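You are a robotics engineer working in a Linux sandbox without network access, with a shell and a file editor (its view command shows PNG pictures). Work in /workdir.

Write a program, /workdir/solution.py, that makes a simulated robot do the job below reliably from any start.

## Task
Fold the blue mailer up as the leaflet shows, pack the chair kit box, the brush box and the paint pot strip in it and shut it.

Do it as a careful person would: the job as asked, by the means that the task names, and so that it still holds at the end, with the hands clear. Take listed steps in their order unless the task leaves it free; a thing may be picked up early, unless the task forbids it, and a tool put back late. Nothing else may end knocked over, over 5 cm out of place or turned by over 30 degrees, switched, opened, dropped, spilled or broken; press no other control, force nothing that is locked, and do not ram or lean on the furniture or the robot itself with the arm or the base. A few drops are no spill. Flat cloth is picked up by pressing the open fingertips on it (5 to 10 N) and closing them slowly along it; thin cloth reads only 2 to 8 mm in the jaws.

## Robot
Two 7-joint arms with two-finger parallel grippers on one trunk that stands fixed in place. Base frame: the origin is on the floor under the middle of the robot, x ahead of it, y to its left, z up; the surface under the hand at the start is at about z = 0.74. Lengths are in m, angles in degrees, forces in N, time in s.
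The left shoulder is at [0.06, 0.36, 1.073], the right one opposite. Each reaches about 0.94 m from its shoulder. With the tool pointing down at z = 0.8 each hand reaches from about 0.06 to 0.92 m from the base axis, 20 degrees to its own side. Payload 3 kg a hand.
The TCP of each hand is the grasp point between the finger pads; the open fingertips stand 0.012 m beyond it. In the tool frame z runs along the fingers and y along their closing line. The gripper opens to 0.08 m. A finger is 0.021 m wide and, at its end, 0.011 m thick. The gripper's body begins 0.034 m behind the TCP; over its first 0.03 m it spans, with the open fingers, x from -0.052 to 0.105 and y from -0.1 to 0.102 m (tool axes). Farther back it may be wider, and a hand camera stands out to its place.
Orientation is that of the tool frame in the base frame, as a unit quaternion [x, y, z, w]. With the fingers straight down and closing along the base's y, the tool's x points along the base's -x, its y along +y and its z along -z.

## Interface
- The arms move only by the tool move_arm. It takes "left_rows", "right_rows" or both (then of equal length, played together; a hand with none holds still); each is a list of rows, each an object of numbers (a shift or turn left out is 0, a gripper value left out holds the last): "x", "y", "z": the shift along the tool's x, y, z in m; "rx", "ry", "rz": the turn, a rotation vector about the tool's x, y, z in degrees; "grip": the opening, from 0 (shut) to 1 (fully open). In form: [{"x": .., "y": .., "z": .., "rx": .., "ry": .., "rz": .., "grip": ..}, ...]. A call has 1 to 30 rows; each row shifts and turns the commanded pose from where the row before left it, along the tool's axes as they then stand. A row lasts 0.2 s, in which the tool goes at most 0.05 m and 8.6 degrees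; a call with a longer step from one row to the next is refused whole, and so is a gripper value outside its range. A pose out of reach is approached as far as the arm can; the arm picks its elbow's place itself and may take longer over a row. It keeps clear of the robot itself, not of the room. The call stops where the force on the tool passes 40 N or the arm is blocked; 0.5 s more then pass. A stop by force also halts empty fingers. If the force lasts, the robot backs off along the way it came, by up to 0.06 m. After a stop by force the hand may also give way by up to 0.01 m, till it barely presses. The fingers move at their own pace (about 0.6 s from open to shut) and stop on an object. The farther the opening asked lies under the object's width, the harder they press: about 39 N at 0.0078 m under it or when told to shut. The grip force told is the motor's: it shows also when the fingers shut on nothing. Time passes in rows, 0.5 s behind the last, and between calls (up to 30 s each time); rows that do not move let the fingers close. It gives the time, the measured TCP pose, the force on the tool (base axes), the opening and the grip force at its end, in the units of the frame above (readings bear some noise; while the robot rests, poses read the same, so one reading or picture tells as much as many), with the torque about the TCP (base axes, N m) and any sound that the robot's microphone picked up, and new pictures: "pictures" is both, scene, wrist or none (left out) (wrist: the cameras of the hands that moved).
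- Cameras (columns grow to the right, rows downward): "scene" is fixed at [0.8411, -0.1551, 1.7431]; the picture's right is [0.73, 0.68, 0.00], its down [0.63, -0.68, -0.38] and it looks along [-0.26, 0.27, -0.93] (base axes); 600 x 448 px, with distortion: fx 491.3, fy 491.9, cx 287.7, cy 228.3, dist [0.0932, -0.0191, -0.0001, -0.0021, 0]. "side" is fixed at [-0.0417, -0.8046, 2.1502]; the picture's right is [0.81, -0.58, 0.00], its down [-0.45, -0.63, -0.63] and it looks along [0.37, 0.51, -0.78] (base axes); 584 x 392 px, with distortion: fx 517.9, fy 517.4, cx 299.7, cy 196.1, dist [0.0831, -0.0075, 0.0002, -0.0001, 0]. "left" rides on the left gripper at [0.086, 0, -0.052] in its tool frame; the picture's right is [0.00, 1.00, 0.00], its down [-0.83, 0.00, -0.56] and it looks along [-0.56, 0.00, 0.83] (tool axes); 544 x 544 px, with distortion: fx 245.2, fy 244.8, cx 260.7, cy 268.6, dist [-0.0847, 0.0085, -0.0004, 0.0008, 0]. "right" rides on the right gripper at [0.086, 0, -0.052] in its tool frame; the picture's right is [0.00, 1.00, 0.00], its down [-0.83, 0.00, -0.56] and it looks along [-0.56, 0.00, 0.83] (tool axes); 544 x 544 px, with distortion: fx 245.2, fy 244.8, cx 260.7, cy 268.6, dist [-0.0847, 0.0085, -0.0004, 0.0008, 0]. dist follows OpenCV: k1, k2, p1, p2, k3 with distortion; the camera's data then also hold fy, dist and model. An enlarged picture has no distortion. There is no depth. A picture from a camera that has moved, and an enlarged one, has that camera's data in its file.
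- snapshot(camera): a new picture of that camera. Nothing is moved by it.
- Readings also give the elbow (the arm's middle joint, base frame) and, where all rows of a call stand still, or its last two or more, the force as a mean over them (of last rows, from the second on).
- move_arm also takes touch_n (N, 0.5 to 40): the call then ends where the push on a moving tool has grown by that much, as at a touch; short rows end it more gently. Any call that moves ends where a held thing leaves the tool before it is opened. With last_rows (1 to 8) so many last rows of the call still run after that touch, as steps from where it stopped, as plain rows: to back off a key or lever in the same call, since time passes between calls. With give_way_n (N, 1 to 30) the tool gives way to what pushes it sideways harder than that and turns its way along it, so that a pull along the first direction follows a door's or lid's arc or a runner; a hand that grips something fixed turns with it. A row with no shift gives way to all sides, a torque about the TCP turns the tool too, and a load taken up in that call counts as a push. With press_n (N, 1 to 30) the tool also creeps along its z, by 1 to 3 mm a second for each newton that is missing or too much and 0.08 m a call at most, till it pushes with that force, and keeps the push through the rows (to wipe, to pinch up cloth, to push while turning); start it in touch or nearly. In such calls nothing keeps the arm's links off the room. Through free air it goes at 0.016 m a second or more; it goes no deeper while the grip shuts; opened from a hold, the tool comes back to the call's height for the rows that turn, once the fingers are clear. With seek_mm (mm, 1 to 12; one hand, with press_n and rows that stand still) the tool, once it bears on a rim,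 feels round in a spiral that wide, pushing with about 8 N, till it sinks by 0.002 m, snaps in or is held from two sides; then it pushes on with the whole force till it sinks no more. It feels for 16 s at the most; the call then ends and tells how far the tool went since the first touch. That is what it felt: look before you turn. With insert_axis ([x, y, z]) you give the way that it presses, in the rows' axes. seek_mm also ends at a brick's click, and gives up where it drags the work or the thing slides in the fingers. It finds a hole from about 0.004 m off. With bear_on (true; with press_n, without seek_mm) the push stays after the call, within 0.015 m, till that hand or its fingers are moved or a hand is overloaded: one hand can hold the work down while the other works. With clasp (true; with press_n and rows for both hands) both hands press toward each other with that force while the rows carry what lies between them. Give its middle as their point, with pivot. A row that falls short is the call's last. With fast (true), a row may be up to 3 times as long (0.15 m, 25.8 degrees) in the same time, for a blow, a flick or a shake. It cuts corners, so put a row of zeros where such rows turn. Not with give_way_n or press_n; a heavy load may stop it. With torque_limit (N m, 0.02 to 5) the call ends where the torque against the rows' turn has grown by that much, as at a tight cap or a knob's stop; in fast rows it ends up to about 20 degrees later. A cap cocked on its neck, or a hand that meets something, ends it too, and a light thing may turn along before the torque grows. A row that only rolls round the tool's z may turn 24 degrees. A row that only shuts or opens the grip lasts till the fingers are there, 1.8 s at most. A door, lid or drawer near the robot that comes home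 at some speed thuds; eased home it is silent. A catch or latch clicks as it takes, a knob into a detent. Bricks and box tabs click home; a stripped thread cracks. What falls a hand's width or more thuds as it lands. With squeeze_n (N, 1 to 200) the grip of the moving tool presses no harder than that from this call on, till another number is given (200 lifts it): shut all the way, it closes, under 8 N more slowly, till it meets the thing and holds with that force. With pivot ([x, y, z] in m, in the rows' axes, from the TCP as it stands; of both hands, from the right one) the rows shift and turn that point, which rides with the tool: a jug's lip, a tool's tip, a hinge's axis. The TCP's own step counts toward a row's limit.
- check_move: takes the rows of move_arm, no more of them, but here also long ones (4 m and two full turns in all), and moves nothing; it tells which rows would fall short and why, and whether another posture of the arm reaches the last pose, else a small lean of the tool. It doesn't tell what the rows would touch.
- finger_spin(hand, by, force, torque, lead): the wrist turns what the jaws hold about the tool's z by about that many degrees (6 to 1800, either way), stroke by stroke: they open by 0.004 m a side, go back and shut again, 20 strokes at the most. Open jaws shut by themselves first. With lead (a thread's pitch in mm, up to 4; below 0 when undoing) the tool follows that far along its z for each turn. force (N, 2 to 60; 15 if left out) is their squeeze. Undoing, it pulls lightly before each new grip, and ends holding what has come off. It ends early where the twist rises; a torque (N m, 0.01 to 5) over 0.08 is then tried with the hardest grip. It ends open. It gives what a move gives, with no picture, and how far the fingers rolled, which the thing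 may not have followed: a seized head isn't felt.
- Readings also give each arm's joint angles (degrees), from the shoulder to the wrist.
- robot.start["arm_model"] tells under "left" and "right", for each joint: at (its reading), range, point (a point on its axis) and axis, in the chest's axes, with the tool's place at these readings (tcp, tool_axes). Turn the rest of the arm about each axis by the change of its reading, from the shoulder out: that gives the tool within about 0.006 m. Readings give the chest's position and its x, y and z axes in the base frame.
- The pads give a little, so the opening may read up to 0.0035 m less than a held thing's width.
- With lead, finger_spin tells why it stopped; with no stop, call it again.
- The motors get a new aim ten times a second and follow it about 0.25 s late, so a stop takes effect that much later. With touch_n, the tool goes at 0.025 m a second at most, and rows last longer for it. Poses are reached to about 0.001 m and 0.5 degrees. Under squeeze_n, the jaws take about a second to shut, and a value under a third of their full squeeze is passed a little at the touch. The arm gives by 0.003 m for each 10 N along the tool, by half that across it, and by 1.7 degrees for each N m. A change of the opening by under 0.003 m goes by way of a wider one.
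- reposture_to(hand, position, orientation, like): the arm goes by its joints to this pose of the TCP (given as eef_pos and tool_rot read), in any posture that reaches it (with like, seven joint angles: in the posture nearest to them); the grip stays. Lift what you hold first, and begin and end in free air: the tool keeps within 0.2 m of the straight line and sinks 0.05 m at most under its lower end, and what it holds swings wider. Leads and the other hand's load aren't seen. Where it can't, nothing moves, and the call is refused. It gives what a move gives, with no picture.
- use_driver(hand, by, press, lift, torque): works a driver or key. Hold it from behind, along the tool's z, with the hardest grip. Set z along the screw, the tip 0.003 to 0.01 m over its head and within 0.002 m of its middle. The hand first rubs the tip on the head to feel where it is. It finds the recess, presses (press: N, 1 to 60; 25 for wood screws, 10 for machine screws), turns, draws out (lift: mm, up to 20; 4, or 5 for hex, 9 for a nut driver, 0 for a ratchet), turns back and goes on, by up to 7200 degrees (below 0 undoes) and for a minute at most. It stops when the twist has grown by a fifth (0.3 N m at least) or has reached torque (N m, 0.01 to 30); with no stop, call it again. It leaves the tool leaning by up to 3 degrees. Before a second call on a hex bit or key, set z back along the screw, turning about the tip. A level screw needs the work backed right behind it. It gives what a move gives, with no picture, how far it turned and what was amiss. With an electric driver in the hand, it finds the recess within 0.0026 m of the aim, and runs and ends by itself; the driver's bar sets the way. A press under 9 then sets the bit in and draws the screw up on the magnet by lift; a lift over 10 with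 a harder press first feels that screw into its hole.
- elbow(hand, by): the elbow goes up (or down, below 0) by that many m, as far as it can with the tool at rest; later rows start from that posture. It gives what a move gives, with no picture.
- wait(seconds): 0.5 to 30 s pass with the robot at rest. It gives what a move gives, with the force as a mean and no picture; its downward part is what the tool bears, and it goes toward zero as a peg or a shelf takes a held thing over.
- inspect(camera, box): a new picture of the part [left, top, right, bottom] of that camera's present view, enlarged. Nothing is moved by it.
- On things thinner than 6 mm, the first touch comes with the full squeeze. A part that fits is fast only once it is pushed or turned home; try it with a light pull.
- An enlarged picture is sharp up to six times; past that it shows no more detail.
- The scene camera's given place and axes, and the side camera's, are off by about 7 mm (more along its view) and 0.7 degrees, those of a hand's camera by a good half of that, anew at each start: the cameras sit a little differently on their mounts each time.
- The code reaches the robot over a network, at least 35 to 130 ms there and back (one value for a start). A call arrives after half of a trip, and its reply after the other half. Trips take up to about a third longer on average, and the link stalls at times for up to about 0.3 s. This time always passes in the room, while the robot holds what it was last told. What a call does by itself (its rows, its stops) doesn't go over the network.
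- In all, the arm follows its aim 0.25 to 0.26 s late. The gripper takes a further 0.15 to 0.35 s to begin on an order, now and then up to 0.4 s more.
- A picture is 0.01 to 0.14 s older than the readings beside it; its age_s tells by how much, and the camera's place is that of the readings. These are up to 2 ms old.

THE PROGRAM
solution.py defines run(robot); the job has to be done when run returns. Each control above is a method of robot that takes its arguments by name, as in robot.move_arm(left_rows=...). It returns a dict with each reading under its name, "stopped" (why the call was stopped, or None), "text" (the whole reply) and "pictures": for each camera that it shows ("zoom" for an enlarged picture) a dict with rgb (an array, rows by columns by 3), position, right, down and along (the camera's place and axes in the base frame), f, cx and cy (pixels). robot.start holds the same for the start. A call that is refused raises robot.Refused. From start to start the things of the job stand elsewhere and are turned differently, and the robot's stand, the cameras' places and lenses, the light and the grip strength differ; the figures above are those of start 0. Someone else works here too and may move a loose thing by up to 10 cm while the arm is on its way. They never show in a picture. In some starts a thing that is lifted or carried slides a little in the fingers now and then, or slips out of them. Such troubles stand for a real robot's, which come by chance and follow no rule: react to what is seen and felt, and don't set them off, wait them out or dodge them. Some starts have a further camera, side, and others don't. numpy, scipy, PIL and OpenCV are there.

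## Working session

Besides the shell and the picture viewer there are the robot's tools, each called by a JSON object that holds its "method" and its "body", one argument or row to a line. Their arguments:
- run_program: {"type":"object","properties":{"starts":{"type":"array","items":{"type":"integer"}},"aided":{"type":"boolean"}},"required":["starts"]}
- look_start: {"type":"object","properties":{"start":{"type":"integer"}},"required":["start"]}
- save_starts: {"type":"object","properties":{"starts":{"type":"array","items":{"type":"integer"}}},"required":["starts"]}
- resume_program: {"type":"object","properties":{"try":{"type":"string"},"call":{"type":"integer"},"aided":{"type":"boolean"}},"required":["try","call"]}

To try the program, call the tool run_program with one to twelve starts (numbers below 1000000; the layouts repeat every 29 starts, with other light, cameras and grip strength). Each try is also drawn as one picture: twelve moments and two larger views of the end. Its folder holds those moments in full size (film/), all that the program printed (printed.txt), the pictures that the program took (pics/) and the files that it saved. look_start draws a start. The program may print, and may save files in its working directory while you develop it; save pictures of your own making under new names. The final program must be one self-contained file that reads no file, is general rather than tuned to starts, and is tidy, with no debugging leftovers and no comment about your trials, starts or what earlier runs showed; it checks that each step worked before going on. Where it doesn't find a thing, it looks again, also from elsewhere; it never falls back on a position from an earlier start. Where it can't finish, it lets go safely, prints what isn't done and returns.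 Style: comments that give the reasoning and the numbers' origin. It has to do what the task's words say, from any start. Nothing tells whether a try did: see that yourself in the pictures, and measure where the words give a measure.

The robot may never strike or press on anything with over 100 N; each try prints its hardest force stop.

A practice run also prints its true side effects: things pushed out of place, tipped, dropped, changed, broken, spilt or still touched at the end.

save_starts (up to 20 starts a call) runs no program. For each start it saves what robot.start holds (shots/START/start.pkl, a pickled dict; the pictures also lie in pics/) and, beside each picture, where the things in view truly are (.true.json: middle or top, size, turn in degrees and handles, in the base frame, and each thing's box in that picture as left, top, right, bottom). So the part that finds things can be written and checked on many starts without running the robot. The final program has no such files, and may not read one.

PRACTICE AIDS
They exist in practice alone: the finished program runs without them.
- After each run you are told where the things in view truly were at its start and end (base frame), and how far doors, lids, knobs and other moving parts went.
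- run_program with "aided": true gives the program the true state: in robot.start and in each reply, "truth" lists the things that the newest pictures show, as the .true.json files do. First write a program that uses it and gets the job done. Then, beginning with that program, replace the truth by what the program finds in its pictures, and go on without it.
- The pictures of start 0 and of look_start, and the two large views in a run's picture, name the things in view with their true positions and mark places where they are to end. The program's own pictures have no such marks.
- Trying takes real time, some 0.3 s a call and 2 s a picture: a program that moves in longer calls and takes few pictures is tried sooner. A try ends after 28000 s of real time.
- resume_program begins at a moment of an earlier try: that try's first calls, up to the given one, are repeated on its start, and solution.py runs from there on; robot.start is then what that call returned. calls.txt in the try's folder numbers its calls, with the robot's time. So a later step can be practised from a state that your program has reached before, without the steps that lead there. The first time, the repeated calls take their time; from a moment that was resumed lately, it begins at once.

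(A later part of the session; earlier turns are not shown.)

```bash
cd /workdir; sed -n 420,860p dev/src/e_job.py
```

```text
            (c, s), (C, S) = cs(angle), cs(np.interp(angle, turns, walls))
            up, inward = np.interp(angle, (50, 95), (57, 28)), 33 * s - HALF_CARD * c
            normal = unit((s, c * S))
            off = normal * (abs(normal) @ (FINGER_THICK / 2, FINGER_HALF))
            # An ear that leans over the finger bears on it with its top edge, and would wedge under
            # the flare of the shank; so until the ear is upright the fingertip keeps near that edge.
            z = HALF_CARD + np.interp(angle, (70, 100), (57 - 16 / S, 28)) * S + inward * C
            return finger(EAR_CREASE + 33 * c + HALF_CARD * s + off[0], HALF_DEPTH + up * C - inward * S + off[1],
                          max(np.interp(angle, (110, 140), (37, 28 if yields else 37)), z))

        arms, y = self.arms, HALF_DEPTH + 64 * cs(walls[0])[0] + 26
        arms.go(side, finger(165, y, 130).opened(gap), finger(165, y, 42))
        arms.go(side, finger(120, y, 42), on_ear(0), step=12)
        arms.go(side, *map(on_ear, np.linspace(10, 171, 17)), *map(on_ear, np.arange(156, 60, -15)),
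                on_ear(66).moved(z=55), step=25)
        self.expect({ear(side, end): 85})

    def fold_ears(self, side):
        self.hold(-side)
        self.make_room([area(side, 90, 230, -110, 150)])
        for end in (BACK, FRONT):
            if not self.folded(70, ear(side, end)):
                self.fold_ear(side, end)
        self.arms.go(side, self.arms.aimed(side).moved(x=side * 40, z=80))

    def raise_side(self, side):
        """Tips the box up so that a finger gets under the side wall, and creases the wall upright."""
        rigid = self.folded(60, part(-side, 'inner wall'))       # the front wall is locked to the floor
        self.hold(-side)
        self.make_room([area(side, 90, 305 + 25 * rigid, -90, 40)])
        arms, pinch, R = self.arms, self.pinch, leaning(outward(side), 50)
        tilt = 26.0 if rigid else 30.0

        def finger(x, y, z):
            return tip((side * x, y, z), R, x=FINGER_HALF)

        def under(angle, tilt, radius=108.0):
            c, s = cs(angle)
            y, z = tipped(np.interp(angle, (30, 70), (-27, -1)), radius * s, tilt)
            return finger(HALF_WIDTH + radius * c, y - 11, z)

        def holder(tilt):
            return pinch.pose(90 + rigid * tilt, *tipped(-HALF_DEPTH, 1.0, tilt))

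        entry = finger(202, tipped(-27, 0, tilt)[0] - 11, 19)
        arms.go(side, aside(side), entry.back(100).moved(z=30).opened(0), entry.back(60))
        arms.go(-side, *map(holder, np.linspace(0, tilt, 8)))
        arms.go(side, entry.back(36).moved(z=-12 * rigid), entry,        # dipping under the wall's end
                under(0, tilt, 112), *[under(a, tilt) for a in np.linspace(5, 30, 6)], step=12)
        keys = between([(30, tilt), (55, 0)], 8)
        arms.together({side: [under(*key) for key in keys], -side: [holder(t) for _, t in keys]})
        self.bear_down()
        arms.go(side, *[under(a, 0, 104) for a in np.linspace(61, 97, 7)])
        arms.go(side, finger(60, -12, 94), finger(50, -12, 80), step=8)      # on over the top, creasing that too
        arms.go(side, *[finger(x, -12, z) for x, z in ((70, 105), (130, 112), (190, 110), (210, 150))], step=20)
        arms.go(side, aside(side))
        self.expect(dict(zip(side_wall(side), (45, 38, 10))))

    def roll_side(self, side):
        """Straddles the raised wall with the open jaws, so that the palm rolls its upper half down inside."""
        arms = self.arms

        def straddle(x, z, lean, gap):       # (x, z) is the end of the outer pad
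            return tip((side * x, -4, z), across(side, lean), y=-side * gap / 2, gap=gap)

        # The inner finger sticks to the card, so it first swings on an arc about the wall's foot.
        arc = [(215, 52, 45, 56), (182, 56, 45, 56), (155, 67, 45, 56), (125, 69, 45, 56), (100, 63, 45, 55),
               (90, 52, 45, 54)]
        down = [arc[-1], (90, 52, 35, 50), (90, 50, 25, 44), (90, 45, 15, 38), (90.5, 36, 4, 36), (91, 29, 0, 33)]
        arms.go(side, straddle(225, 140, 45, 56), straddle(*arc[0]), *[straddle(*key) for key in between(arc, 4)])
        self.let_go()        # the jaws hold the box from here on, and the wrists would meet
        arms.go(side, *[straddle(*key) for key in between(down, 4)])
        arms.press(side, 6, 15)
        # Eased off by 4, the jaws bring the tab over its slot; loosely shut, they let the palm push it home.
        z = arms.pose(side).p[2] - FINGER_END + 4
        shut = straddle(90.2, z, 0, 9.6).opened(0)
        arms.heard = ''
        for gap in (27, 21, 15, 10):
            arms.go(side, *[straddle(90.2, z, 0, gap)] * 3)
        arms.go(side, shut, shut, shut)
        arms.go(side, shut, shut, shut, squeeze_n=5)
        arms.press(side, 6, 15, 28)
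        arms.grip(side, 28, squeeze_n=200)
        arms.press(side, 6, 28)      # without the jaws' friction the wall top comes down level
        arms.go(side, straddle(99, 110, 0, 28), straddle(130, 170, 0, 28))
        self.expect({name: 90 for name in (*side_wall(side), ear(side, FRONT), ear(side, BACK))})
        self.expect({'back wall': max(self.fold['back wall'], 84)})

    def lock_first_side(self, side):
        """The wall top only comes down over upright ears, so the other hand holds the back wall up."""
        self.hold(-side)
        self.room_for_tuck(-side, area(side, 90, 240, -50, 30))
        self.let_go()
        self.look('back wall', 'lid', 'tuck flap')
        self.take_tuck(-side)
        back, lid, tuck = self.lid_angles()
        # Folded to 80, the tuck's spring keeps the free floor panel down on the table; yet it slides a little.
        self.swing(-side, (back, lid, max(tuck, 60 - back - lid), 0), (back + 4, lid, 80, 0), (97, -35, 80, 0))
        self.expect({'back wall': 90, 'lid': -30, 'tuck flap': 82})
        self.arms.go(side, lookout(side))
        for _ in range(3):
            fit = self.eyes.fit_box([side], self.box, [self.fold], ('back wall', 'lid', 'tuck flap'))
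            if not fit:
                raise Trouble('the held box is not to be seen')
            self.arms.frame = fit[0]
            if fit[1]['back wall'] > 86:
                break
            self.arms.go(-side, tuck_pose(-side, 97, -35, 80), step=8)
        self.roll_side(side)
        self.swing(-side, (97, -35, 80, 0), (86, -42, 45, 0))
        self.drop_tuck(-side)
        self.expect({'back wall': 88, 'lid': -49, 'tuck flap': 46})

    def lock_second_side(self, side):
        self.hold(-side)
        self.make_room([area(side, 90, 240, -40, 30)])
        self.roll_side(side)

    def build_side(self, side, lock):
        ears, wall = (ear(side, BACK), ear(side, FRONT)), side_wall(side)
        self.attempt(f'fold the {NAME[side]} ears in', lambda: self.fold_ears(side), ('back wall', *ears),
                     lambda: self.folded(70, *ears))
        self.attempt(f'raise the {NAME[side]} wall', lambda: self.raise_side(side), wall,
                     lambda: self.folded(30, wall[0]))
        try:
            self.attempt(f'lock the {NAME[side]} wall', lambda: lock(side), ('back wall', 'lid', *wall),
                         lambda: self.folded(80, wall[0]) and 'click' in self.arms.heard)
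        except Trouble:          # a wall that stays upright by itself is locked, even if no click was heard
            if not self.folded(80, wall[0]):
                raise
        self.expect({name: 90 for name in wall})

    # --------------------------------------------------------------------------------- the lid

    def fold_wing(self, side):
        """Pinches the wing round to 66, then pushes it flat on the lid; it springs back to about 94."""
        self.hold(-side)
        self.make_room([area(side, 90, 220, 50, 200, high=True)])
        arms, (back, lid, _) = self.arms, self.lid_angles()
        slope = max(back + lid + 8, 30)

        def at(slope, out, off, turn, gap, finger=False):
            normal = np.cross(X, (0, *cs(slope)))
            c, s = cs(turn)
            closing = side * normal * c - X * s
            R = axes(np.cross(-Y, closing), closing)
            p = (side * (WING_CREASE + out), *on_lid(back + 3, slope - back - 3, 57, off))
            return tip(p, R, y=-side * gap / 2, gap=gap) if finger else Pose(p, R, gap)

        def pinching(angle, turn, gap):
            return at(slope, *(50 * np.array(cs(angle))), turn, gap)

        def pushing(slope, out, off, share):     # the lid gives way under the push, to 22 below level
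            return at(slope - (slope + 22) * share, out, off, 66, 24, finger=True)

        push = [(19, 41, 0), (4, 44, 0), (-10, 43, 0.05), (-23, 39, 0.18), (-35, 33, 0.36), (-46, 25, 0.55),
                (-54, 16, 0.75), (-57, 6, 1)]
        arms.go(side, at(slope, 110, 70, 60, 70), at(slope, 85, 25, 38, 70), pinching(0, 38, 70), step=30)
        arms.go(side, *[pinching(*key) for key in between([(0, 38, 70), (38, 38, 8)], 10)],
                *[pinching(a, a, 8) for a in np.linspace(44, 66, 5)])
        arms.go(side, *[pushing(slope, *key) for key in push[:3]], step=5)
        arms.go(side, *[pushing(slope, *key) for key in push[3:]], step=8, turn=4)
        arms.go(side, *[pushing(slope - 8, *key) for key in push[-2:0:-1]], step=12)
        arms.go(side, *[pushing(slope, *key, 0) for key in ((10, 50), (20, 85), (90, 110))], step=20)
        self.expect({part(side, 'lid wing'): 94, 'lid': -63})

    def pin_side(self, side):
        """Lays a nearly level hand on a side wall's top, where the lid passes it."""
        arms, R = self.arms, leaning(outward(side), 86)

        def at(x, z):
            return tip((side * x, -34, z), R, x=-FINGER_HALF)

        arms.go(side, aside(side), at(155, 120).opened(0), at(85.5, 95))
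        arms.go(side, at(85.5, 74), step=10)
        arms.press(side, 6)
        arms.press(side, 22, bear_on=True)

    def shut(self):
        """Lifts the lid from behind, then lowers it with the open jaws astride the tuck's crease.

        One finger bears on the lid and the other bends the tuck in, so its edge passes the front wall.
        """
        arms, side, gap = self.arms, LEFT, 62.0
        back, lid, _ = self.lid_angles()
        back, slope = min(back, 86), min(back + lid + 11, 105)
        self.pin_side(-side)

        def hand(yz, roll, gap, x=50.0):
            return tip((side * x, *yz), level_hand(side, roll - 90), gap=gap)

        def behind(slope, roll, off=-15.0, x=50.0):
            return hand(on_lid(86, slope - 86, 76, off), roll, 0, x)

        def astride(opening, from_crease, roll, gap=gap):    # placed by where the back finger meets the lid
            c, s = cs(roll)
            spot = on_lid(back, 180 - back - opening, LID_LENGTH - from_crease, -HALF_CARD)
            return hand(spot + (gap / 2 * c + FINGER_HALF * s, gap / 2 * s - FINGER_HALF * c), roll, gap)

        def bending(opening, tuck, down_tuck):       # the front finger meets the tuck that far from its crease
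            corner = HALF_CARD * np.tan(np.radians(tuck / 2))
            c, s = cs(tuck)
            skew = np.degrees(np.arcsin((down_tuck + corner) * s / gap))
            return astride(opening, gap * cs(skew)[0] - (down_tuck + corner) * c - corner, 180 - opening + skew)

        arms.go(side, aside(side), behind(min(slope + 40, 105), 180, x=190), behind(slope, 180, -36, x=130),
                behind(slope, 180, -36), step=30)
        arms.go(side, *[behind(*key) for key in [(slope, 175)] + between([(slope, 175), (105, 120)], 7)], step=12)
        arms.go(side, *[astride(75, 20, 122, g) for g in np.linspace(0, gap, 6)])
        # The tuck is bent no further than its way in needs: its spring against the wall keeps the lid shut.
        keys = [(72, 40, 50), (62, 62, 50), (54, 82, 49), (46, 98, 47), (38, 107, 45), (32, 107, 42), (26, 105, 33),
                (21, 103, 24)]
        arms.go(side, *[bending(*key) for key in between(keys[:6], 5)])
        for key in between(keys[5:], 2):
            arms.go(side, bending(*key), step=3)
            if arms.force(side)[2] > 20:         # the tuck's way in takes up to 12 N
                raise Trouble('the tuck has come down on something')
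        # The front finger lets go; the back one stays where it is on the lid and takes it on down.
        down = between([(21, 183, gap), (18, 177, 80), (7, 177, 80)], 6)
        arms.go(side, *[astride(opening, 60.5, roll, width) for opening, roll, width in down], touch_n=18)
        here = arms.aimed(side)
        arms.go(side, here.moved(z=25), step=8)
        arms.go(side, here.moved(z=60), here.back(100).moved(z=110), aside(side))
        self.lift_off(-side, 100)
        self.expect({'back wall': 88, 'lid': 80, 'tuck flap': 95, 'front wall': 85})

    def press_lid(self):
        """Presses the tucked lid down to level, and feels whether it stays there."""
        arms, R = self.arms, across(LEFT, 10)

        def at(opening):
            return resting((0, *on_lid(88, 92 - opening, 84, -HALF_CARD)), R)

        arms.go(LEFT, at(32).moved(z=50).opened(0), at(32))
        arms.go(LEFT, *map(at, np.linspace(28, -1.5, 10)), touch_n=20)
        arms.go(LEFT, at(22), step=10)
        arms.go(LEFT, *map(at, np.linspace(21, -1.5, 18)), touch_n=1.5)
        height = arms.pose(LEFT).p[2] - at(0).p[2]
        arms.go(LEFT, at(0).moved(z=100))
        self.expect({'back wall': 90, 'lid': 90 - height / 1.5, 'tuck flap': 88})
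        return height < 4

    def close(self):
        for _ in range(3):
            if not self.folded(55, 'lid'):
                self.attempt('tuck the lid in', self.shut, ('lid', 'tuck flap'), lambda: self.folded(55, 'lid'))
            try:
                level = self.press_lid()
            except Trouble as trouble:
                print(f'Pressing the lid: {trouble}.')
                self.withdraw()
                level = False
            self.look('lid', 'tuck flap')
            if level and self.folded(70, 'lid'):
                return
        raise Trouble('the lid does not stay down')

    # --------------------------------------------------------------------------------- packing

    def search(self, name):
        """Looks for the thing on the board, and then from elsewhere and farther round."""
        board, box = ROOM.local(self.eyes.board.origin), ROOM.local(self.box.point((130, -60, 0)))
        top = THING_HEIGHT + BOARD_HEIGHT / 2        # it may lie on the board or beside it
        for target, azimuth, within in ((board, -150, 210), (board, -80, 300), ((board + box) / 2, -170, 300),
                                        (box, -120, 300)):
            self.arms.go(RIGHT, viewpoint(RIGHT, target, azimuth, 110, 290).opened(80), frame=ROOM)
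            self.arms.relax(RIGHT)
            thing = self.eyes.find_thing(self.eyes.shoot([RIGHT]), name, target[:2], within, top)
            if thing and (abs(self.box.local(thing.origin)[:2]) > (HALF_WIDTH, HALF_DEPTH)).any():
                return thing
        raise Trouble(f'the {name} is not to be seen')

    def close_in(self, name, thing):
        """Hovers over the thing till it lies where it was last seen: someone may move it while the hand comes.

        Gives its frame and the room on either side of it.
        """
        arms, eyes, others = self.arms, self.eyes, {}
        for height in (95, 50, 50, 50, 50):
            top = eyes.top_at(thing)
            above = grasp_pose(thing, 0, top + height)
            arms.go(RIGHT, above.moved(z=max(arms.aimed(RIGHT).p[2] - above.p[2], 0) / 2).opened(80), above, frame=ROOM)
            views, last = eyes.shoot([RIGHT]), thing
            thing = eyes.find_thing(views, name, last.origin[:2], 120, top)
            if not thing:
                raise Trouble(f'the {name} has gone out of sight')
            for other in list(THINGS)[list(THINGS).index(name) + 1:]:
                others[other] = eyes.find_thing(views, other, thing.origin[:2], 120, top) or others.get(other)
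            if height < 95 and np.linalg.norm(thing.origin - last.origin) < 6 and eyes.top_at(thing) == top:
                break
        room = {}
        for way in (-1, 1):
            room[way] = 80.0
            for other, frame in others.items():
                half = np.array(THINGS[other]) / 2
                corners = [(x, y, 0) for x, y in rectangle(-half[0], half[0], -half[1], half[1])]
                for x, y, _ in thing.local(frame.point(between(corners + corners[:1], 20))) if frame else []:
                    if abs(x) < FINGER_HALF + 6 and way * y > 0:
                        room[way] = min(room[way], way * y - THINGS[name][1] / 2)
        return thing, room

    def pick(self, name):
        """Grips the thing across its middle; gives the pose of that grip and the TCP's height over the thing's foot."""
        arms, width = self.arms, THINGS[name][1]
        thing, room = self.close_in(name, self.search(name))
        top = self.eyes.top_at(thing)
        tight = min(room, key=room.get)
        if room[tight] < FINGER_THICK + 2:       # no room for a finger: the shut fingertips drag it aside
            arms.go(RIGHT, grasp_pose(thing, 0, top + 30).opened(0), grasp_pose(thing, 0, top + 16), frame=ROOM)
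            arms.press(RIGHT, 6)
            dragged = grasp_pose(thing, -tight * 20, arms.aimed(RIGHT).p[2])
            arms.go(RIGHT, dragged, dragged.moved(z=40), step=5, frame=ROOM)
            raise Trouble(f'the {name} lay too near to another thing')
        play = {way: min((room[way] - FINGER_THICK) / 2, 9) for way in room}
        grasp = grasp_pose(thing, (play[1] - play[-1]) / 2, top + 3)
        arms.go(RIGHT, *[grasp.moved(z=22).opened(width + play[1] + play[-1])] * 2, frame=ROOM)
        arms.go(RIGHT, grasp, step=10, touch_n=8, frame=ROOM)
        height = arms.pose(RIGHT).p[2] - top
        if height > FINGER_END - 4:
            raise Trouble('a finger came down on something')
        arms.grip(RIGHT, 0)
        if abs(arms.gap(RIGHT) - width + 2) > 5:
            raise Trouble(f'the {name} is not in the jaws')
        arms.go(RIGHT, grasp.moved(z=30), grasp.moved(z=115 - grasp.p[2]), step=15, frame=ROOM)
        return grasp, height + THING_HEIGHT

    def put_in(self, name, floor, grasp, height):
        """Carries the gripped thing round the lid's wing and lowers it in the box, onto what is that high."""
        arms, eyes, R = self.arms, self.eyes, axes(-Z, -Y) @ axes(-Z, grasp.R[:, 1]).T @ grasp.R
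        arms.go(RIGHT, Pose((230, -25, 115), R), step=25)
        if not arms.holds_thing(RIGHT):
            raise Trouble(f'the {name} has slipped out')
        # It may have slid along the pads, and the box may have been moved.
        hand, yaws = arms.measured(RIGHT).p, (self.box.yaw, self.box.yaw + 180)
        score, *held, _ = eyes.match_thing(eyes.shoot([RIGHT]), name, hand[:2], 24,
                                           hand[2] - TABLE - height + THING_HEIGHT, yaws, 1.0)
        x = (hand[:2] - held) @ self.box.R[:2, 0] if score > 0.12 else 0.0       # the fingers hide half of it
        fit = eyes.fit_box([LEFT], self.box, [self.fold], ())
        if fit and np.linalg.norm(fit[0].origin - self.box.origin) > 10:         # one far view is good to 7
            arms.frame = fit[0]
        arms.go(RIGHT, Pose((x, -25, 115), R), Pose((x, 2, 115), R), step=25)
        if not arms.holds_thing(RIGHT):
            raise Trouble(f'the {name} has slipped out')
        # Under 46, the hand's body would meet the lid.
        arms.go(RIGHT, Pose((x, 2, max(46, floor + height + 1)), R), step=10, touch_n=8)
        if arms.pose(RIGHT).p[2] > 70 + height - 4:
            raise Trouble(f'the {name} has come down on a wall')
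        gap = THINGS[name][1] + 6
        arms.grip(RIGHT, gap)
        if gap > 44:             # so far open, the fingers' backs would wedge between the walls and lift the box
            arms.grip(RIGHT, 44)
        arms.go(RIGHT, Pose((x, 2, 115), R), step=20)
        if arms.holds_thing(RIGHT):
            raise Trouble(f'the {name} has stayed in the jaws')

    def is_packed(self, name, floor):
        """Whether the thing lies in the box, clear of where the lid's wings come down."""
        self.arms.go(RIGHT, Pose((0, -20, 200), axes(-Z, -Y), 80), step=30)
        thing = self.eyes.find_thing(self.eyes.shoot([RIGHT]), name, self.box.origin[:2], 45, floor + THING_HEIGHT)
        return bool(thing) and (abs(self.box.local(thing.origin)[:2]) < (30, 42)).all()

    def pack(self, name):
        arms, floor = self.arms, 2 * HALF_CARD + THING_HEIGHT * list(THINGS).index(name)
        for _ in range(5):
            grasp = None
            try:
                grasp, height = self.pick(name)
                self.put_in(name, floor, grasp, height)
            except Trouble as trouble:
                print(f'Packing: {trouble}.')
                if grasp and arms.holds_thing(RIGHT):        # back to where it came from
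                    arms.go(RIGHT, arms.aimed(RIGHT).moved(z=200 - arms.aimed(RIGHT).p[2]), step=20)
                    arms.go(RIGHT, grasp.moved(z=170), grasp.moved(z=20), step=20, frame=ROOM)
                self.withdraw()
            if self.is_packed(name, floor):
                return
        raise Trouble(f'5 tries to pack the {name} have failed')

    def get_ready_to_pack(self):
        self.hold(LEFT)
        self.make_room([area(LEFT, 90, 300, 0, 240), area(RIGHT, 90, 165, -60, 220),
                        area(RIGHT, 90, 300, -90, 75, high=True)], [(RIGHT, Pose((0, 0, 46), axes(-Z, Y)))])
        self.let_go()

    # ------------------------------------------------------------------------------ the whole

    def start(self):
        self.edge, self.arms.frame = self.eyes.survey()
        for _ in range(4):
            self.bring_blank()
            self.do('raise the front and back walls', self.raise_walls, 'front wall', 'back wall')
            if self.folded(35, 'back wall'):
                return
            self.let_go()
        raise Trouble('the back wall does not come up')

    def set_walls(self):
        self.attempt('crease the lid', self.crease_lid, SPINE[1:],
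                     lambda: self.folded(50, 'back wall') and self.fold['lid'] < -30 and self.folded(25, 'tuck flap'))
        self.attempt('fold the front wall', self.overfold_front, SPINE[:2], lambda: self.folded(74, 'front wall'))

    def fold_wings(self):
        for side in (LEFT, RIGHT):
            wing = part(side, 'lid wing')
            self.attempt(f'fold the {wing}', lambda: self.fold_wing(side), ('lid', wing), lambda: self.folded(80, wing))

    def pack_all(self):
        self.attempt('make room for packing', self.get_ready_to_pack, (), lambda: not self.pinch)
        self.arms.go(LEFT, lookout(LEFT, (-110, 0, 0)))
        for name in THINGS:
            self.pack(name)
        self.look()

    def work(self):
        steps = [('raising the front and back walls', self.start),
                 ('setting them upright', self.set_walls),
                 ('the right ears and side wall', lambda: self.build_side(RIGHT, self.lock_first_side)),
                 ('the left ears and side wall', lambda: self.build_side(LEFT, self.lock_second_side)),
                 ("the lid's wings", self.fold_wings),
                 ('packing the three things', self.pack_all),
                 ('shutting the lid', self.close)]
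        for k, (_, step) in enumerate(steps):
            try:
                step()
            except Trouble as trouble:
                self.withdraw()
                print(f'Stopped, as {trouble}.  Not done: ' + '; '.join(what for what, _ in steps[k:]) + '.')
                return
        print('The mailer is folded, packed and shut.')


def run(robot):
    Job(robot).work()
```

```bash
cd /workdir; cat dev/src/a_base.py dev/src/b_card.py
```

```text
"""Fold the blue mailer as its leaflet shows, pack the three things in it and shut it.

The blank is slid to the table's edge, where a finger gets under its front wall.  From then on
one hand holds the box while the other folds.  A crease springs back to about 0.63 of its
deepest fold, so each flap is folded well past its place first.  Before and after each step the
hand cameras fit a jointed model of the card, which gives the box's place and tells whether the
step worked.

Lengths are in mm, angles in degrees, forces in N.  Most poses are written in the box's frame:
origin on the table under the middle of the floor panel, x to the right, y toward the lid.
"""
import contextlib
import itertools
import re

import cv2
import numpy as np
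from scipy import ndimage, sparse
from scipy.optimize import least_squares
from scipy.sparse.csgraph import dijkstra
from scipy.spatial.transform import Rotation

X, Y, Z = np.eye(3)
LEFT, RIGHT = -1, 1              # also the sign of x on that side of the box
FRONT, BACK = -1, 1              # the sign of y
NAME = {LEFT: 'left', RIGHT: 'right'}
TABLE = 740.0                    # height of the table top, from the robot's description
SHOULDER = {LEFT: np.array([60.0, 360.0]), RIGHT: np.array([60.0, -360.0])}
SHOULDER_HEIGHT = 333.0          # over the table
REACH = 790.0                    # from the shoulder to the wrist, with the elbow still a little bent
WRIST = 207.0                    # from the TCP back to the wrist's axes
FINGER_END = 12.0                # the fingertips stand this far beyond the TCP
FINGER_HALF = 10.5               # half a finger's width
FINGER_THICK = 11.0


class Trouble(Exception):
    """A step did not go as planned."""


# ---------------------------------------------------------------------------------- geometry

def cs(angle):
    return np.cos(np.radians(angle)), np.sin(np.radians(angle))


def unit(v):
    return np.asarray(v, float) / np.linalg.norm(v)


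def wrap(angle):
    return (angle + 180) % 360 - 180


def rot(axis, angle):
    return cv2.Rodrigues(unit(axis) * np.radians(angle))[0]


def axes(z, y):
    """Tool axes with the fingers along z and their closing line as near to y as it can be."""
    z = unit(z)
    y = unit(y - z * (y @ z))
    return np.column_stack([np.cross(y, z), y, z])


def leaning(azimuth, lean):
    """Tool axes with the hand's body leaning toward the azimuth, its camera on the upper side."""
    return rot(Z, azimuth) @ rot(Y, lean) @ axes(-Z, Y)


def outward(side):
    """The azimuth that points away from the box on this side."""
    return 90 - 90 * side


def between(keys, count):
    """Rows of numbers that run through the keys, count to each stretch, the first key left out."""
    keys = np.array(keys, float)
    return [a + (b - a) * k / count for a, b in zip(keys, keys[1:]) for k in range(1, count + 1)]


class Pose:
    """Place and axes of the TCP, with an opening of the jaws if that is to change."""

    def __init__(self, p, R, gap=None):
        self.p, self.R, self.gap = np.array(p, float), R, gap

    def moved(self, x=0.0, y=0.0, z=0.0):
        return Pose(self.p + (x, y, z), self.R)

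    def back(self, distance):
        return Pose(self.p - distance * self.R[:, 2], self.R)

    def opened(self, gap):
        return Pose(self.p, self.R, gap)


def tip(point, R, x=0.0, y=0.0, gap=None):
    """The pose that brings the spot (x, y) of the plane of the fingertips' ends to the point."""
    return Pose(np.asarray(point, float) - R @ (x, y, FINGER_END), R, gap)


class Frame:
    """A frame that lies on the table."""

    def __init__(self, x, y, yaw):
        self.x, self.y, self.yaw = x, y, yaw
        self.origin, self.R = np.array([x, y, TABLE]), rot(Z, yaw)

    def point(self, p):
        return self.origin + np.asarray(p, float) @ self.R.T

    def local(self, p):
        return (np.asarray(p, float) - self.origin) @ self.R

    def pose(self, pose):
        return Pose(self.point(pose.p), self.R @ pose.R, pose.gap)

    def local_pose(self, pose):
        return Pose(self.local(pose.p), self.R.T @ pose.R, pose.gap)


ROOM = Frame(0.0, 0.0, 0.0)      # the base frame, with z counted from the table top


# ------------------------------------------------------------------------------------ motion

class Arms:
    """Moves the hands through poses given in self.frame, or in a frame named in the call."""

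    GIVE = np.array([0.15, 0.15, 0.3])       # mm a newton along the tool's axes

    def __init__(self, robot):
        self.robot, self.reading, self.frame = robot, robot.start, ROOM
        self.aim, self.doubt, self.heard = {}, {}, ''
        for side in NAME:
            self.catch_up(side)

    def call(self, control, **arguments):
        try:
            reply = getattr(self.robot, control)(**arguments)
        except self.robot.Refused as refusal:
            raise Trouble(f'{control} was refused: {refusal}')
        if 'left_eef_pos' in reply:
            self.reading = reply
        self.heard += ''.join(line for line in reply['text'].split('\n') if line.startswith('heard'))
        return reply

    def measured(self, side):
        """The hand's pose in the base frame."""
        name = NAME[side]
        return Pose(1000 * np.array(self.reading[name + '_eef_pos']),
                    Rotation.from_quat(self.reading[name + '_tool_rot']).as_matrix())

    def pose(self, side):
        return self.frame.local_pose(self.measured(side))

    def aimed(self, side):
        return self.frame.local_pose(self.aim[side])

    def force(self, side):
        return np.array(self.reading[NAME[side] + '_contact_force']) @ self.frame.R

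    def gap(self, side):
        return 1000 * self.reading[NAME[side] + '_finger_gap']

    def spare_roll(self, side):
        """How far the wrist's last joint is from its upper end."""
        return self.robot.start['arm_model'][NAME[side]]['range'][6][1] - self.reading[NAME[side] + '_joint angles'][6]

    def holds_card(self, side):
        return 1.5 < self.gap(side) < 5.5        # the card reads 2.5 to 3

    def holds_thing(self, side):
        upright = self.measured(side).R[2, 2] < -0.95
        return upright and self.gap(side) > 14 and self.reading[NAME[side] + '_grasp_force'] > 15

    def loaded(self, side):
        return np.linalg.norm(self.force(side)) > 2.5        # a free hand reads up to 2 N

    def catch_up(self, side):
        """Rows count from the commanded pose: the measured one plus what the arm gives."""
        pose = self.measured(side)
        if self.loaded(side):
            pose.p -= pose.R @ (self.GIVE * (pose.R.T @ self.frame.R @ self.force(side)))
        self.aim[side], self.doubt[side] = pose, 2.0

    def refine(self, side):
        """Each move ends about 0.6 mm off at random, so a free hand's readings are averaged in."""
        aim, pose, share = self.aim[side], self.measured(side), self.doubt[side] / (self.doubt[side] + 0.4)
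        self.aim[side] = Pose(aim.p + share * (pose.p - aim.p),
                              aim.R @ cv2.Rodrigues(share * cv2.Rodrigues(aim.R.T @ pose.R)[0])[0])
        self.doubt[side] = (1 - share) * self.doubt[side] + 0.06

    def together(self, paths, step=40.0, turn=7.0, frame=None, **options):
        """Moves the hands in step through their lists of poses; tells whether a touch has ended the move."""
        frame = frame or self.frame
        rows, ends, at = {s: [] for s in paths}, {s: [] for s in paths}, dict(self.aim)
        for goals in zip(*paths.values()):
            goals = dict(zip(paths, map(frame.pose, goals)))
            spin = {s: Rotation.from_matrix(at[s].R.T @ g.R).as_rotvec(degrees=True) for s, g in goals.items()}
            count = max(1, *(int(np.ceil(max(np.linalg.norm(g.p - at[s].p) / step, np.linalg.norm(spin[s]) / turn)))
                             for s, g in goals.items()))
            for side, goal in goals.items():
                shift, twist = (goal.p - at[side].p) / count, spin[side] / count
                for k in range(count):
                    row = dict(zip(('x', 'y', 'z', 'rx', 'ry', 'rz'),
                                   map(float, [*(at[side].R.T @ shift / 1000), *twist])))
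                    if k == 0 and goal.gap is not None:
                        row['grip'] = float(np.clip(goal.gap / 80, 0, 1))
                    at[side] = Pose(at[side].p + shift, at[side].R @ cv2.Rodrigues(np.radians(twist))[0], goal.gap)
                    rows[side].append(row)
                    ends[side].append(at[side])
        for first in range(0, len(next(iter(rows.values()))), 30):
            part = slice(first, first + 30)
            reply = self.call('move_arm', **{NAME[s] + '_rows': rows[s][part] for s in paths}, **options)
            stop, short = reply['stopped'], 'out of reach' in reply['text']
            miss = max(np.linalg.norm(self.measured(s).p - ends[s][part][-1].p) for s in paths)
            for side in paths:
                self.aim[side] = ends[side][part][-1]
                if stop or short or 'press_n' in options:
                    self.catch_up(side)
                elif not self.loaded(side):
                    self.refine(side)
            if stop and 'left the tool' in stop:     # card that springs in the jaws passes for a lost load
                row = first + max(int((re.findall(r'stopped in row (\d+)', reply['text']) or [1])[0]) - 1, 1)
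                rest = {side: [ROOM.local_pose(end) for end in ends[side][row:]] for side in paths}
                return self.together(rest, step, turn, ROOM, **options)
            if stop and 'as much as was asked' not in stop:
                raise Trouble(stop)
            if short and miss > 4 and 'press_n' not in options:
                raise Trouble('a pose was out of reach')
            if stop:
                return True
        return False

    def go(self, side, *poses, **options):
        return self.together({side: poses}, **options)

    def grip(self, side, gap, **options):
        self.go(side, self.aimed(side).opened(gap), **options)

    def press(self, side, *forces, way=-Z, rows=5, **options):
        """Pushes with each force in turn.  A first touch above 6 N would overshoot to a force stop."""
        for force in forces:
            here = self.aimed(side)
            self.go(side, *[here] * rows, press_n=force, insert_axis=[float(v) for v in here.R.T @ way], **options)

    def reposture(self, side, pose, joints):
        """Goes to the pose through free air, in the arm's posture nearest to these joint angles."""
        pose = self.frame.pose(pose)
        self.call('reposture_to', hand=NAME[side], position=[float(v) for v in pose.p / 1000],
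                  orientation=[float(v) for v in Rotation.from_matrix(pose.R).as_quat()], like=list(joints))
        self.catch_up(side)

    def relax(self, side):
        """An elbow that has swung round stays so, and would meet the other arm: brings it back up."""
        if abs(self.reading[NAME[side] + '_joint angles'][0]) > 80:      # the shoulder is turned over
            self.reposture(side, self.aimed(side), (0, 0, 0, 125, 0, 50, 0))
        x, y = unit(self.measured(side).back(WRIST).p[:2] - SHOULDER[side])
        if abs((1000 * np.array(self.reading[NAME[side] + '_elbow'][:2]) - SHOULDER[side]) @ (-y, x)) > 45:
            self.call('elbow', hand=NAME[side], by=0.2)
            self.catch_up(side)

# ---------------------------------------------------------------------------------- the card
# The die-cut as measured in enlarged pictures.  The card is 3 thick and creased at mid depth.

HALF_CARD = 1.5
HALF_WIDTH, HALF_DEPTH = 88.2, 51.5          # of the floor panel
FRONT_HEIGHT, BACK_HEIGHT, LID_LENGTH = 65.5, 67.1, 99.5
EAR_CREASE, WING_CREASE = 85.0, 77.2         # their distance from the middle
MIDDLE = np.array([0.0, 47.0, 0.0])          # about the blank's centre of area
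END = {FRONT: 'front', BACK: 'back'}


def part(side, name):
    return f'{NAME[side]} {name}'


def ear(side, end):
    return part(side, END[end] + ' ear')


def side_wall(side):
    return tuple(part(side, name) for name in ('outer wall', 'wall top', 'inner wall'))


def rectangle(x0, x1, y0, y1):
    return [(x0, y0), (x1, y0), (x1, y1), (x0, y1)]


def cut_panels():
    """name: (parent, way from the crease to the free edge, the crease's distance that way, outline)."""
    tuck = [(72.5, 218.1), (72.5, 259), (69.6, 270), (61.5, 278), (50.5, 281)]
    flap = [(85, 54.3), (127, 54.3), (132, 59), (132, 101), (107, 114.5), (85, 116)]
    wing = [(77.2, 121.7), (86.7, 122.5), (96.4, 125.8), (105.6, 131.1), (115.8, 140), (125.6, 150.3),
            (135, 163), (135, 191), (77.2, 212.2)]
    panels = {'floor': (None, Y, 0, rectangle(-88.2, 88.2, -51.5, 51.5)),
              'front wall': ('floor', -Y, 51.5, rectangle(-85, 85, -117, -51.5)),
              'back wall': ('floor', Y, 51.5, rectangle(-85, 85, 51.5, 118.6)),
              'lid': ('back wall', Y, 118.6, rectangle(-77.5, 77.5, 118.6, 218.1)),
              'tuck flap': ('lid', Y, 218.1, tuck + [(-x, y) for x, y in tuck[::-1]])}
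    for side in NAME:
        for name, parent, crease, outline in (
                ('front ear', 'front wall', 85, [(x, -y) for x, y in flap]),
                ('back ear', 'back wall', 85, flap),
                ('lid wing', 'lid', 77.2, wing),
                ('outer wall', 'floor', 88.2, rectangle(88.2, 155.3, -52.7, 52.7)),
                ('wall top', part(side, 'outer wall'), 155.3, rectangle(155.3, 162.2, -48.7, 48.7)),
                ('inner wall', part(side, 'wall top'), 162.2,
                 [(162.2, -48.5), (226.5, -45.6), (226.5, 45.6), (162.2, 48.5)])):
            panels[part(side, name)] = (parent, side * X, crease, [(side * x, y) for x, y in outline])
    return panels


PANELS = cut_panels()
SPINE = ('front wall', 'back wall', 'lid', 'tuck flap')      # these creases shift a little in any step
FLAT = {name: 0.0 for name in PANELS if name != 'floor'}


def outline_points(spacing):
    """Points along the edges of all panels of the flat blank."""
    points = []
    for _, _, _, outline in PANELS.values():
        for a, b in zip(np.array(outline, float), np.roll(outline, -1, axis=0)):
            points += list(np.linspace(a, b, int(np.linalg.norm(b - a) / spacing) + 1, endpoint=False))
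    return np.array(points)


def on_lid(back, lid, along, off=0.0):
    """(y, z) of the point that lies along the lid from its crease and off its inner face."""
    c, s = cs(back + lid)
    return np.array([HALF_DEPTH + BACK_HEIGHT * cs(back)[0] + along * c - off * s,
                     HALF_CARD + BACK_HEIGHT * cs(back)[1] + along * s + off * c])


# The things to pack, with length and width.  Side by side they are wider than the box, so they
# are stacked, the widest first.
THINGS = {'chair kit box': (112, 52), 'brush box': (125, 32), 'paint pot strip': (108, 22)}
THING_HEIGHT = 16.0
BOARD_HALF, BOARD_HEIGHT = (75.0, 125.0), 12.0       # the board that they lie on
# Their coloured patches: colour, place along the thing, length, width, and how far down it reaches.
PATCHES = {'chair kit box': [('tan', 0, 112, 52, THING_HEIGHT)], 'brush box': [('red', 0, 125, 32, THING_HEIGHT)],
           'paint pot strip': [(colour, 21.6 * (k - 2), 12, 12, 0)
                               for k, colour in enumerate(('red', 'yellow', 'green', 'blue', 'black'))]}
# Least and greatest (hue, saturation, brightness against the table's).
COLOURS = {'red': ((-25, 0.22, 0.1), (16, 1, 9)), 'tan': ((22, 0.1, 0.1), (95, 0.8, 9)),
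           'yellow': ((38, 0.25, 0.5), (75, 1, 9)), 'green': ((90, 0.15, 0.3), (170, 1, 9)),
           'blue': ((200, 0.35, 0.5), (245, 1, 9)), 'black': ((-60, 0, 0), (300, 0.4, 0.5))}
```

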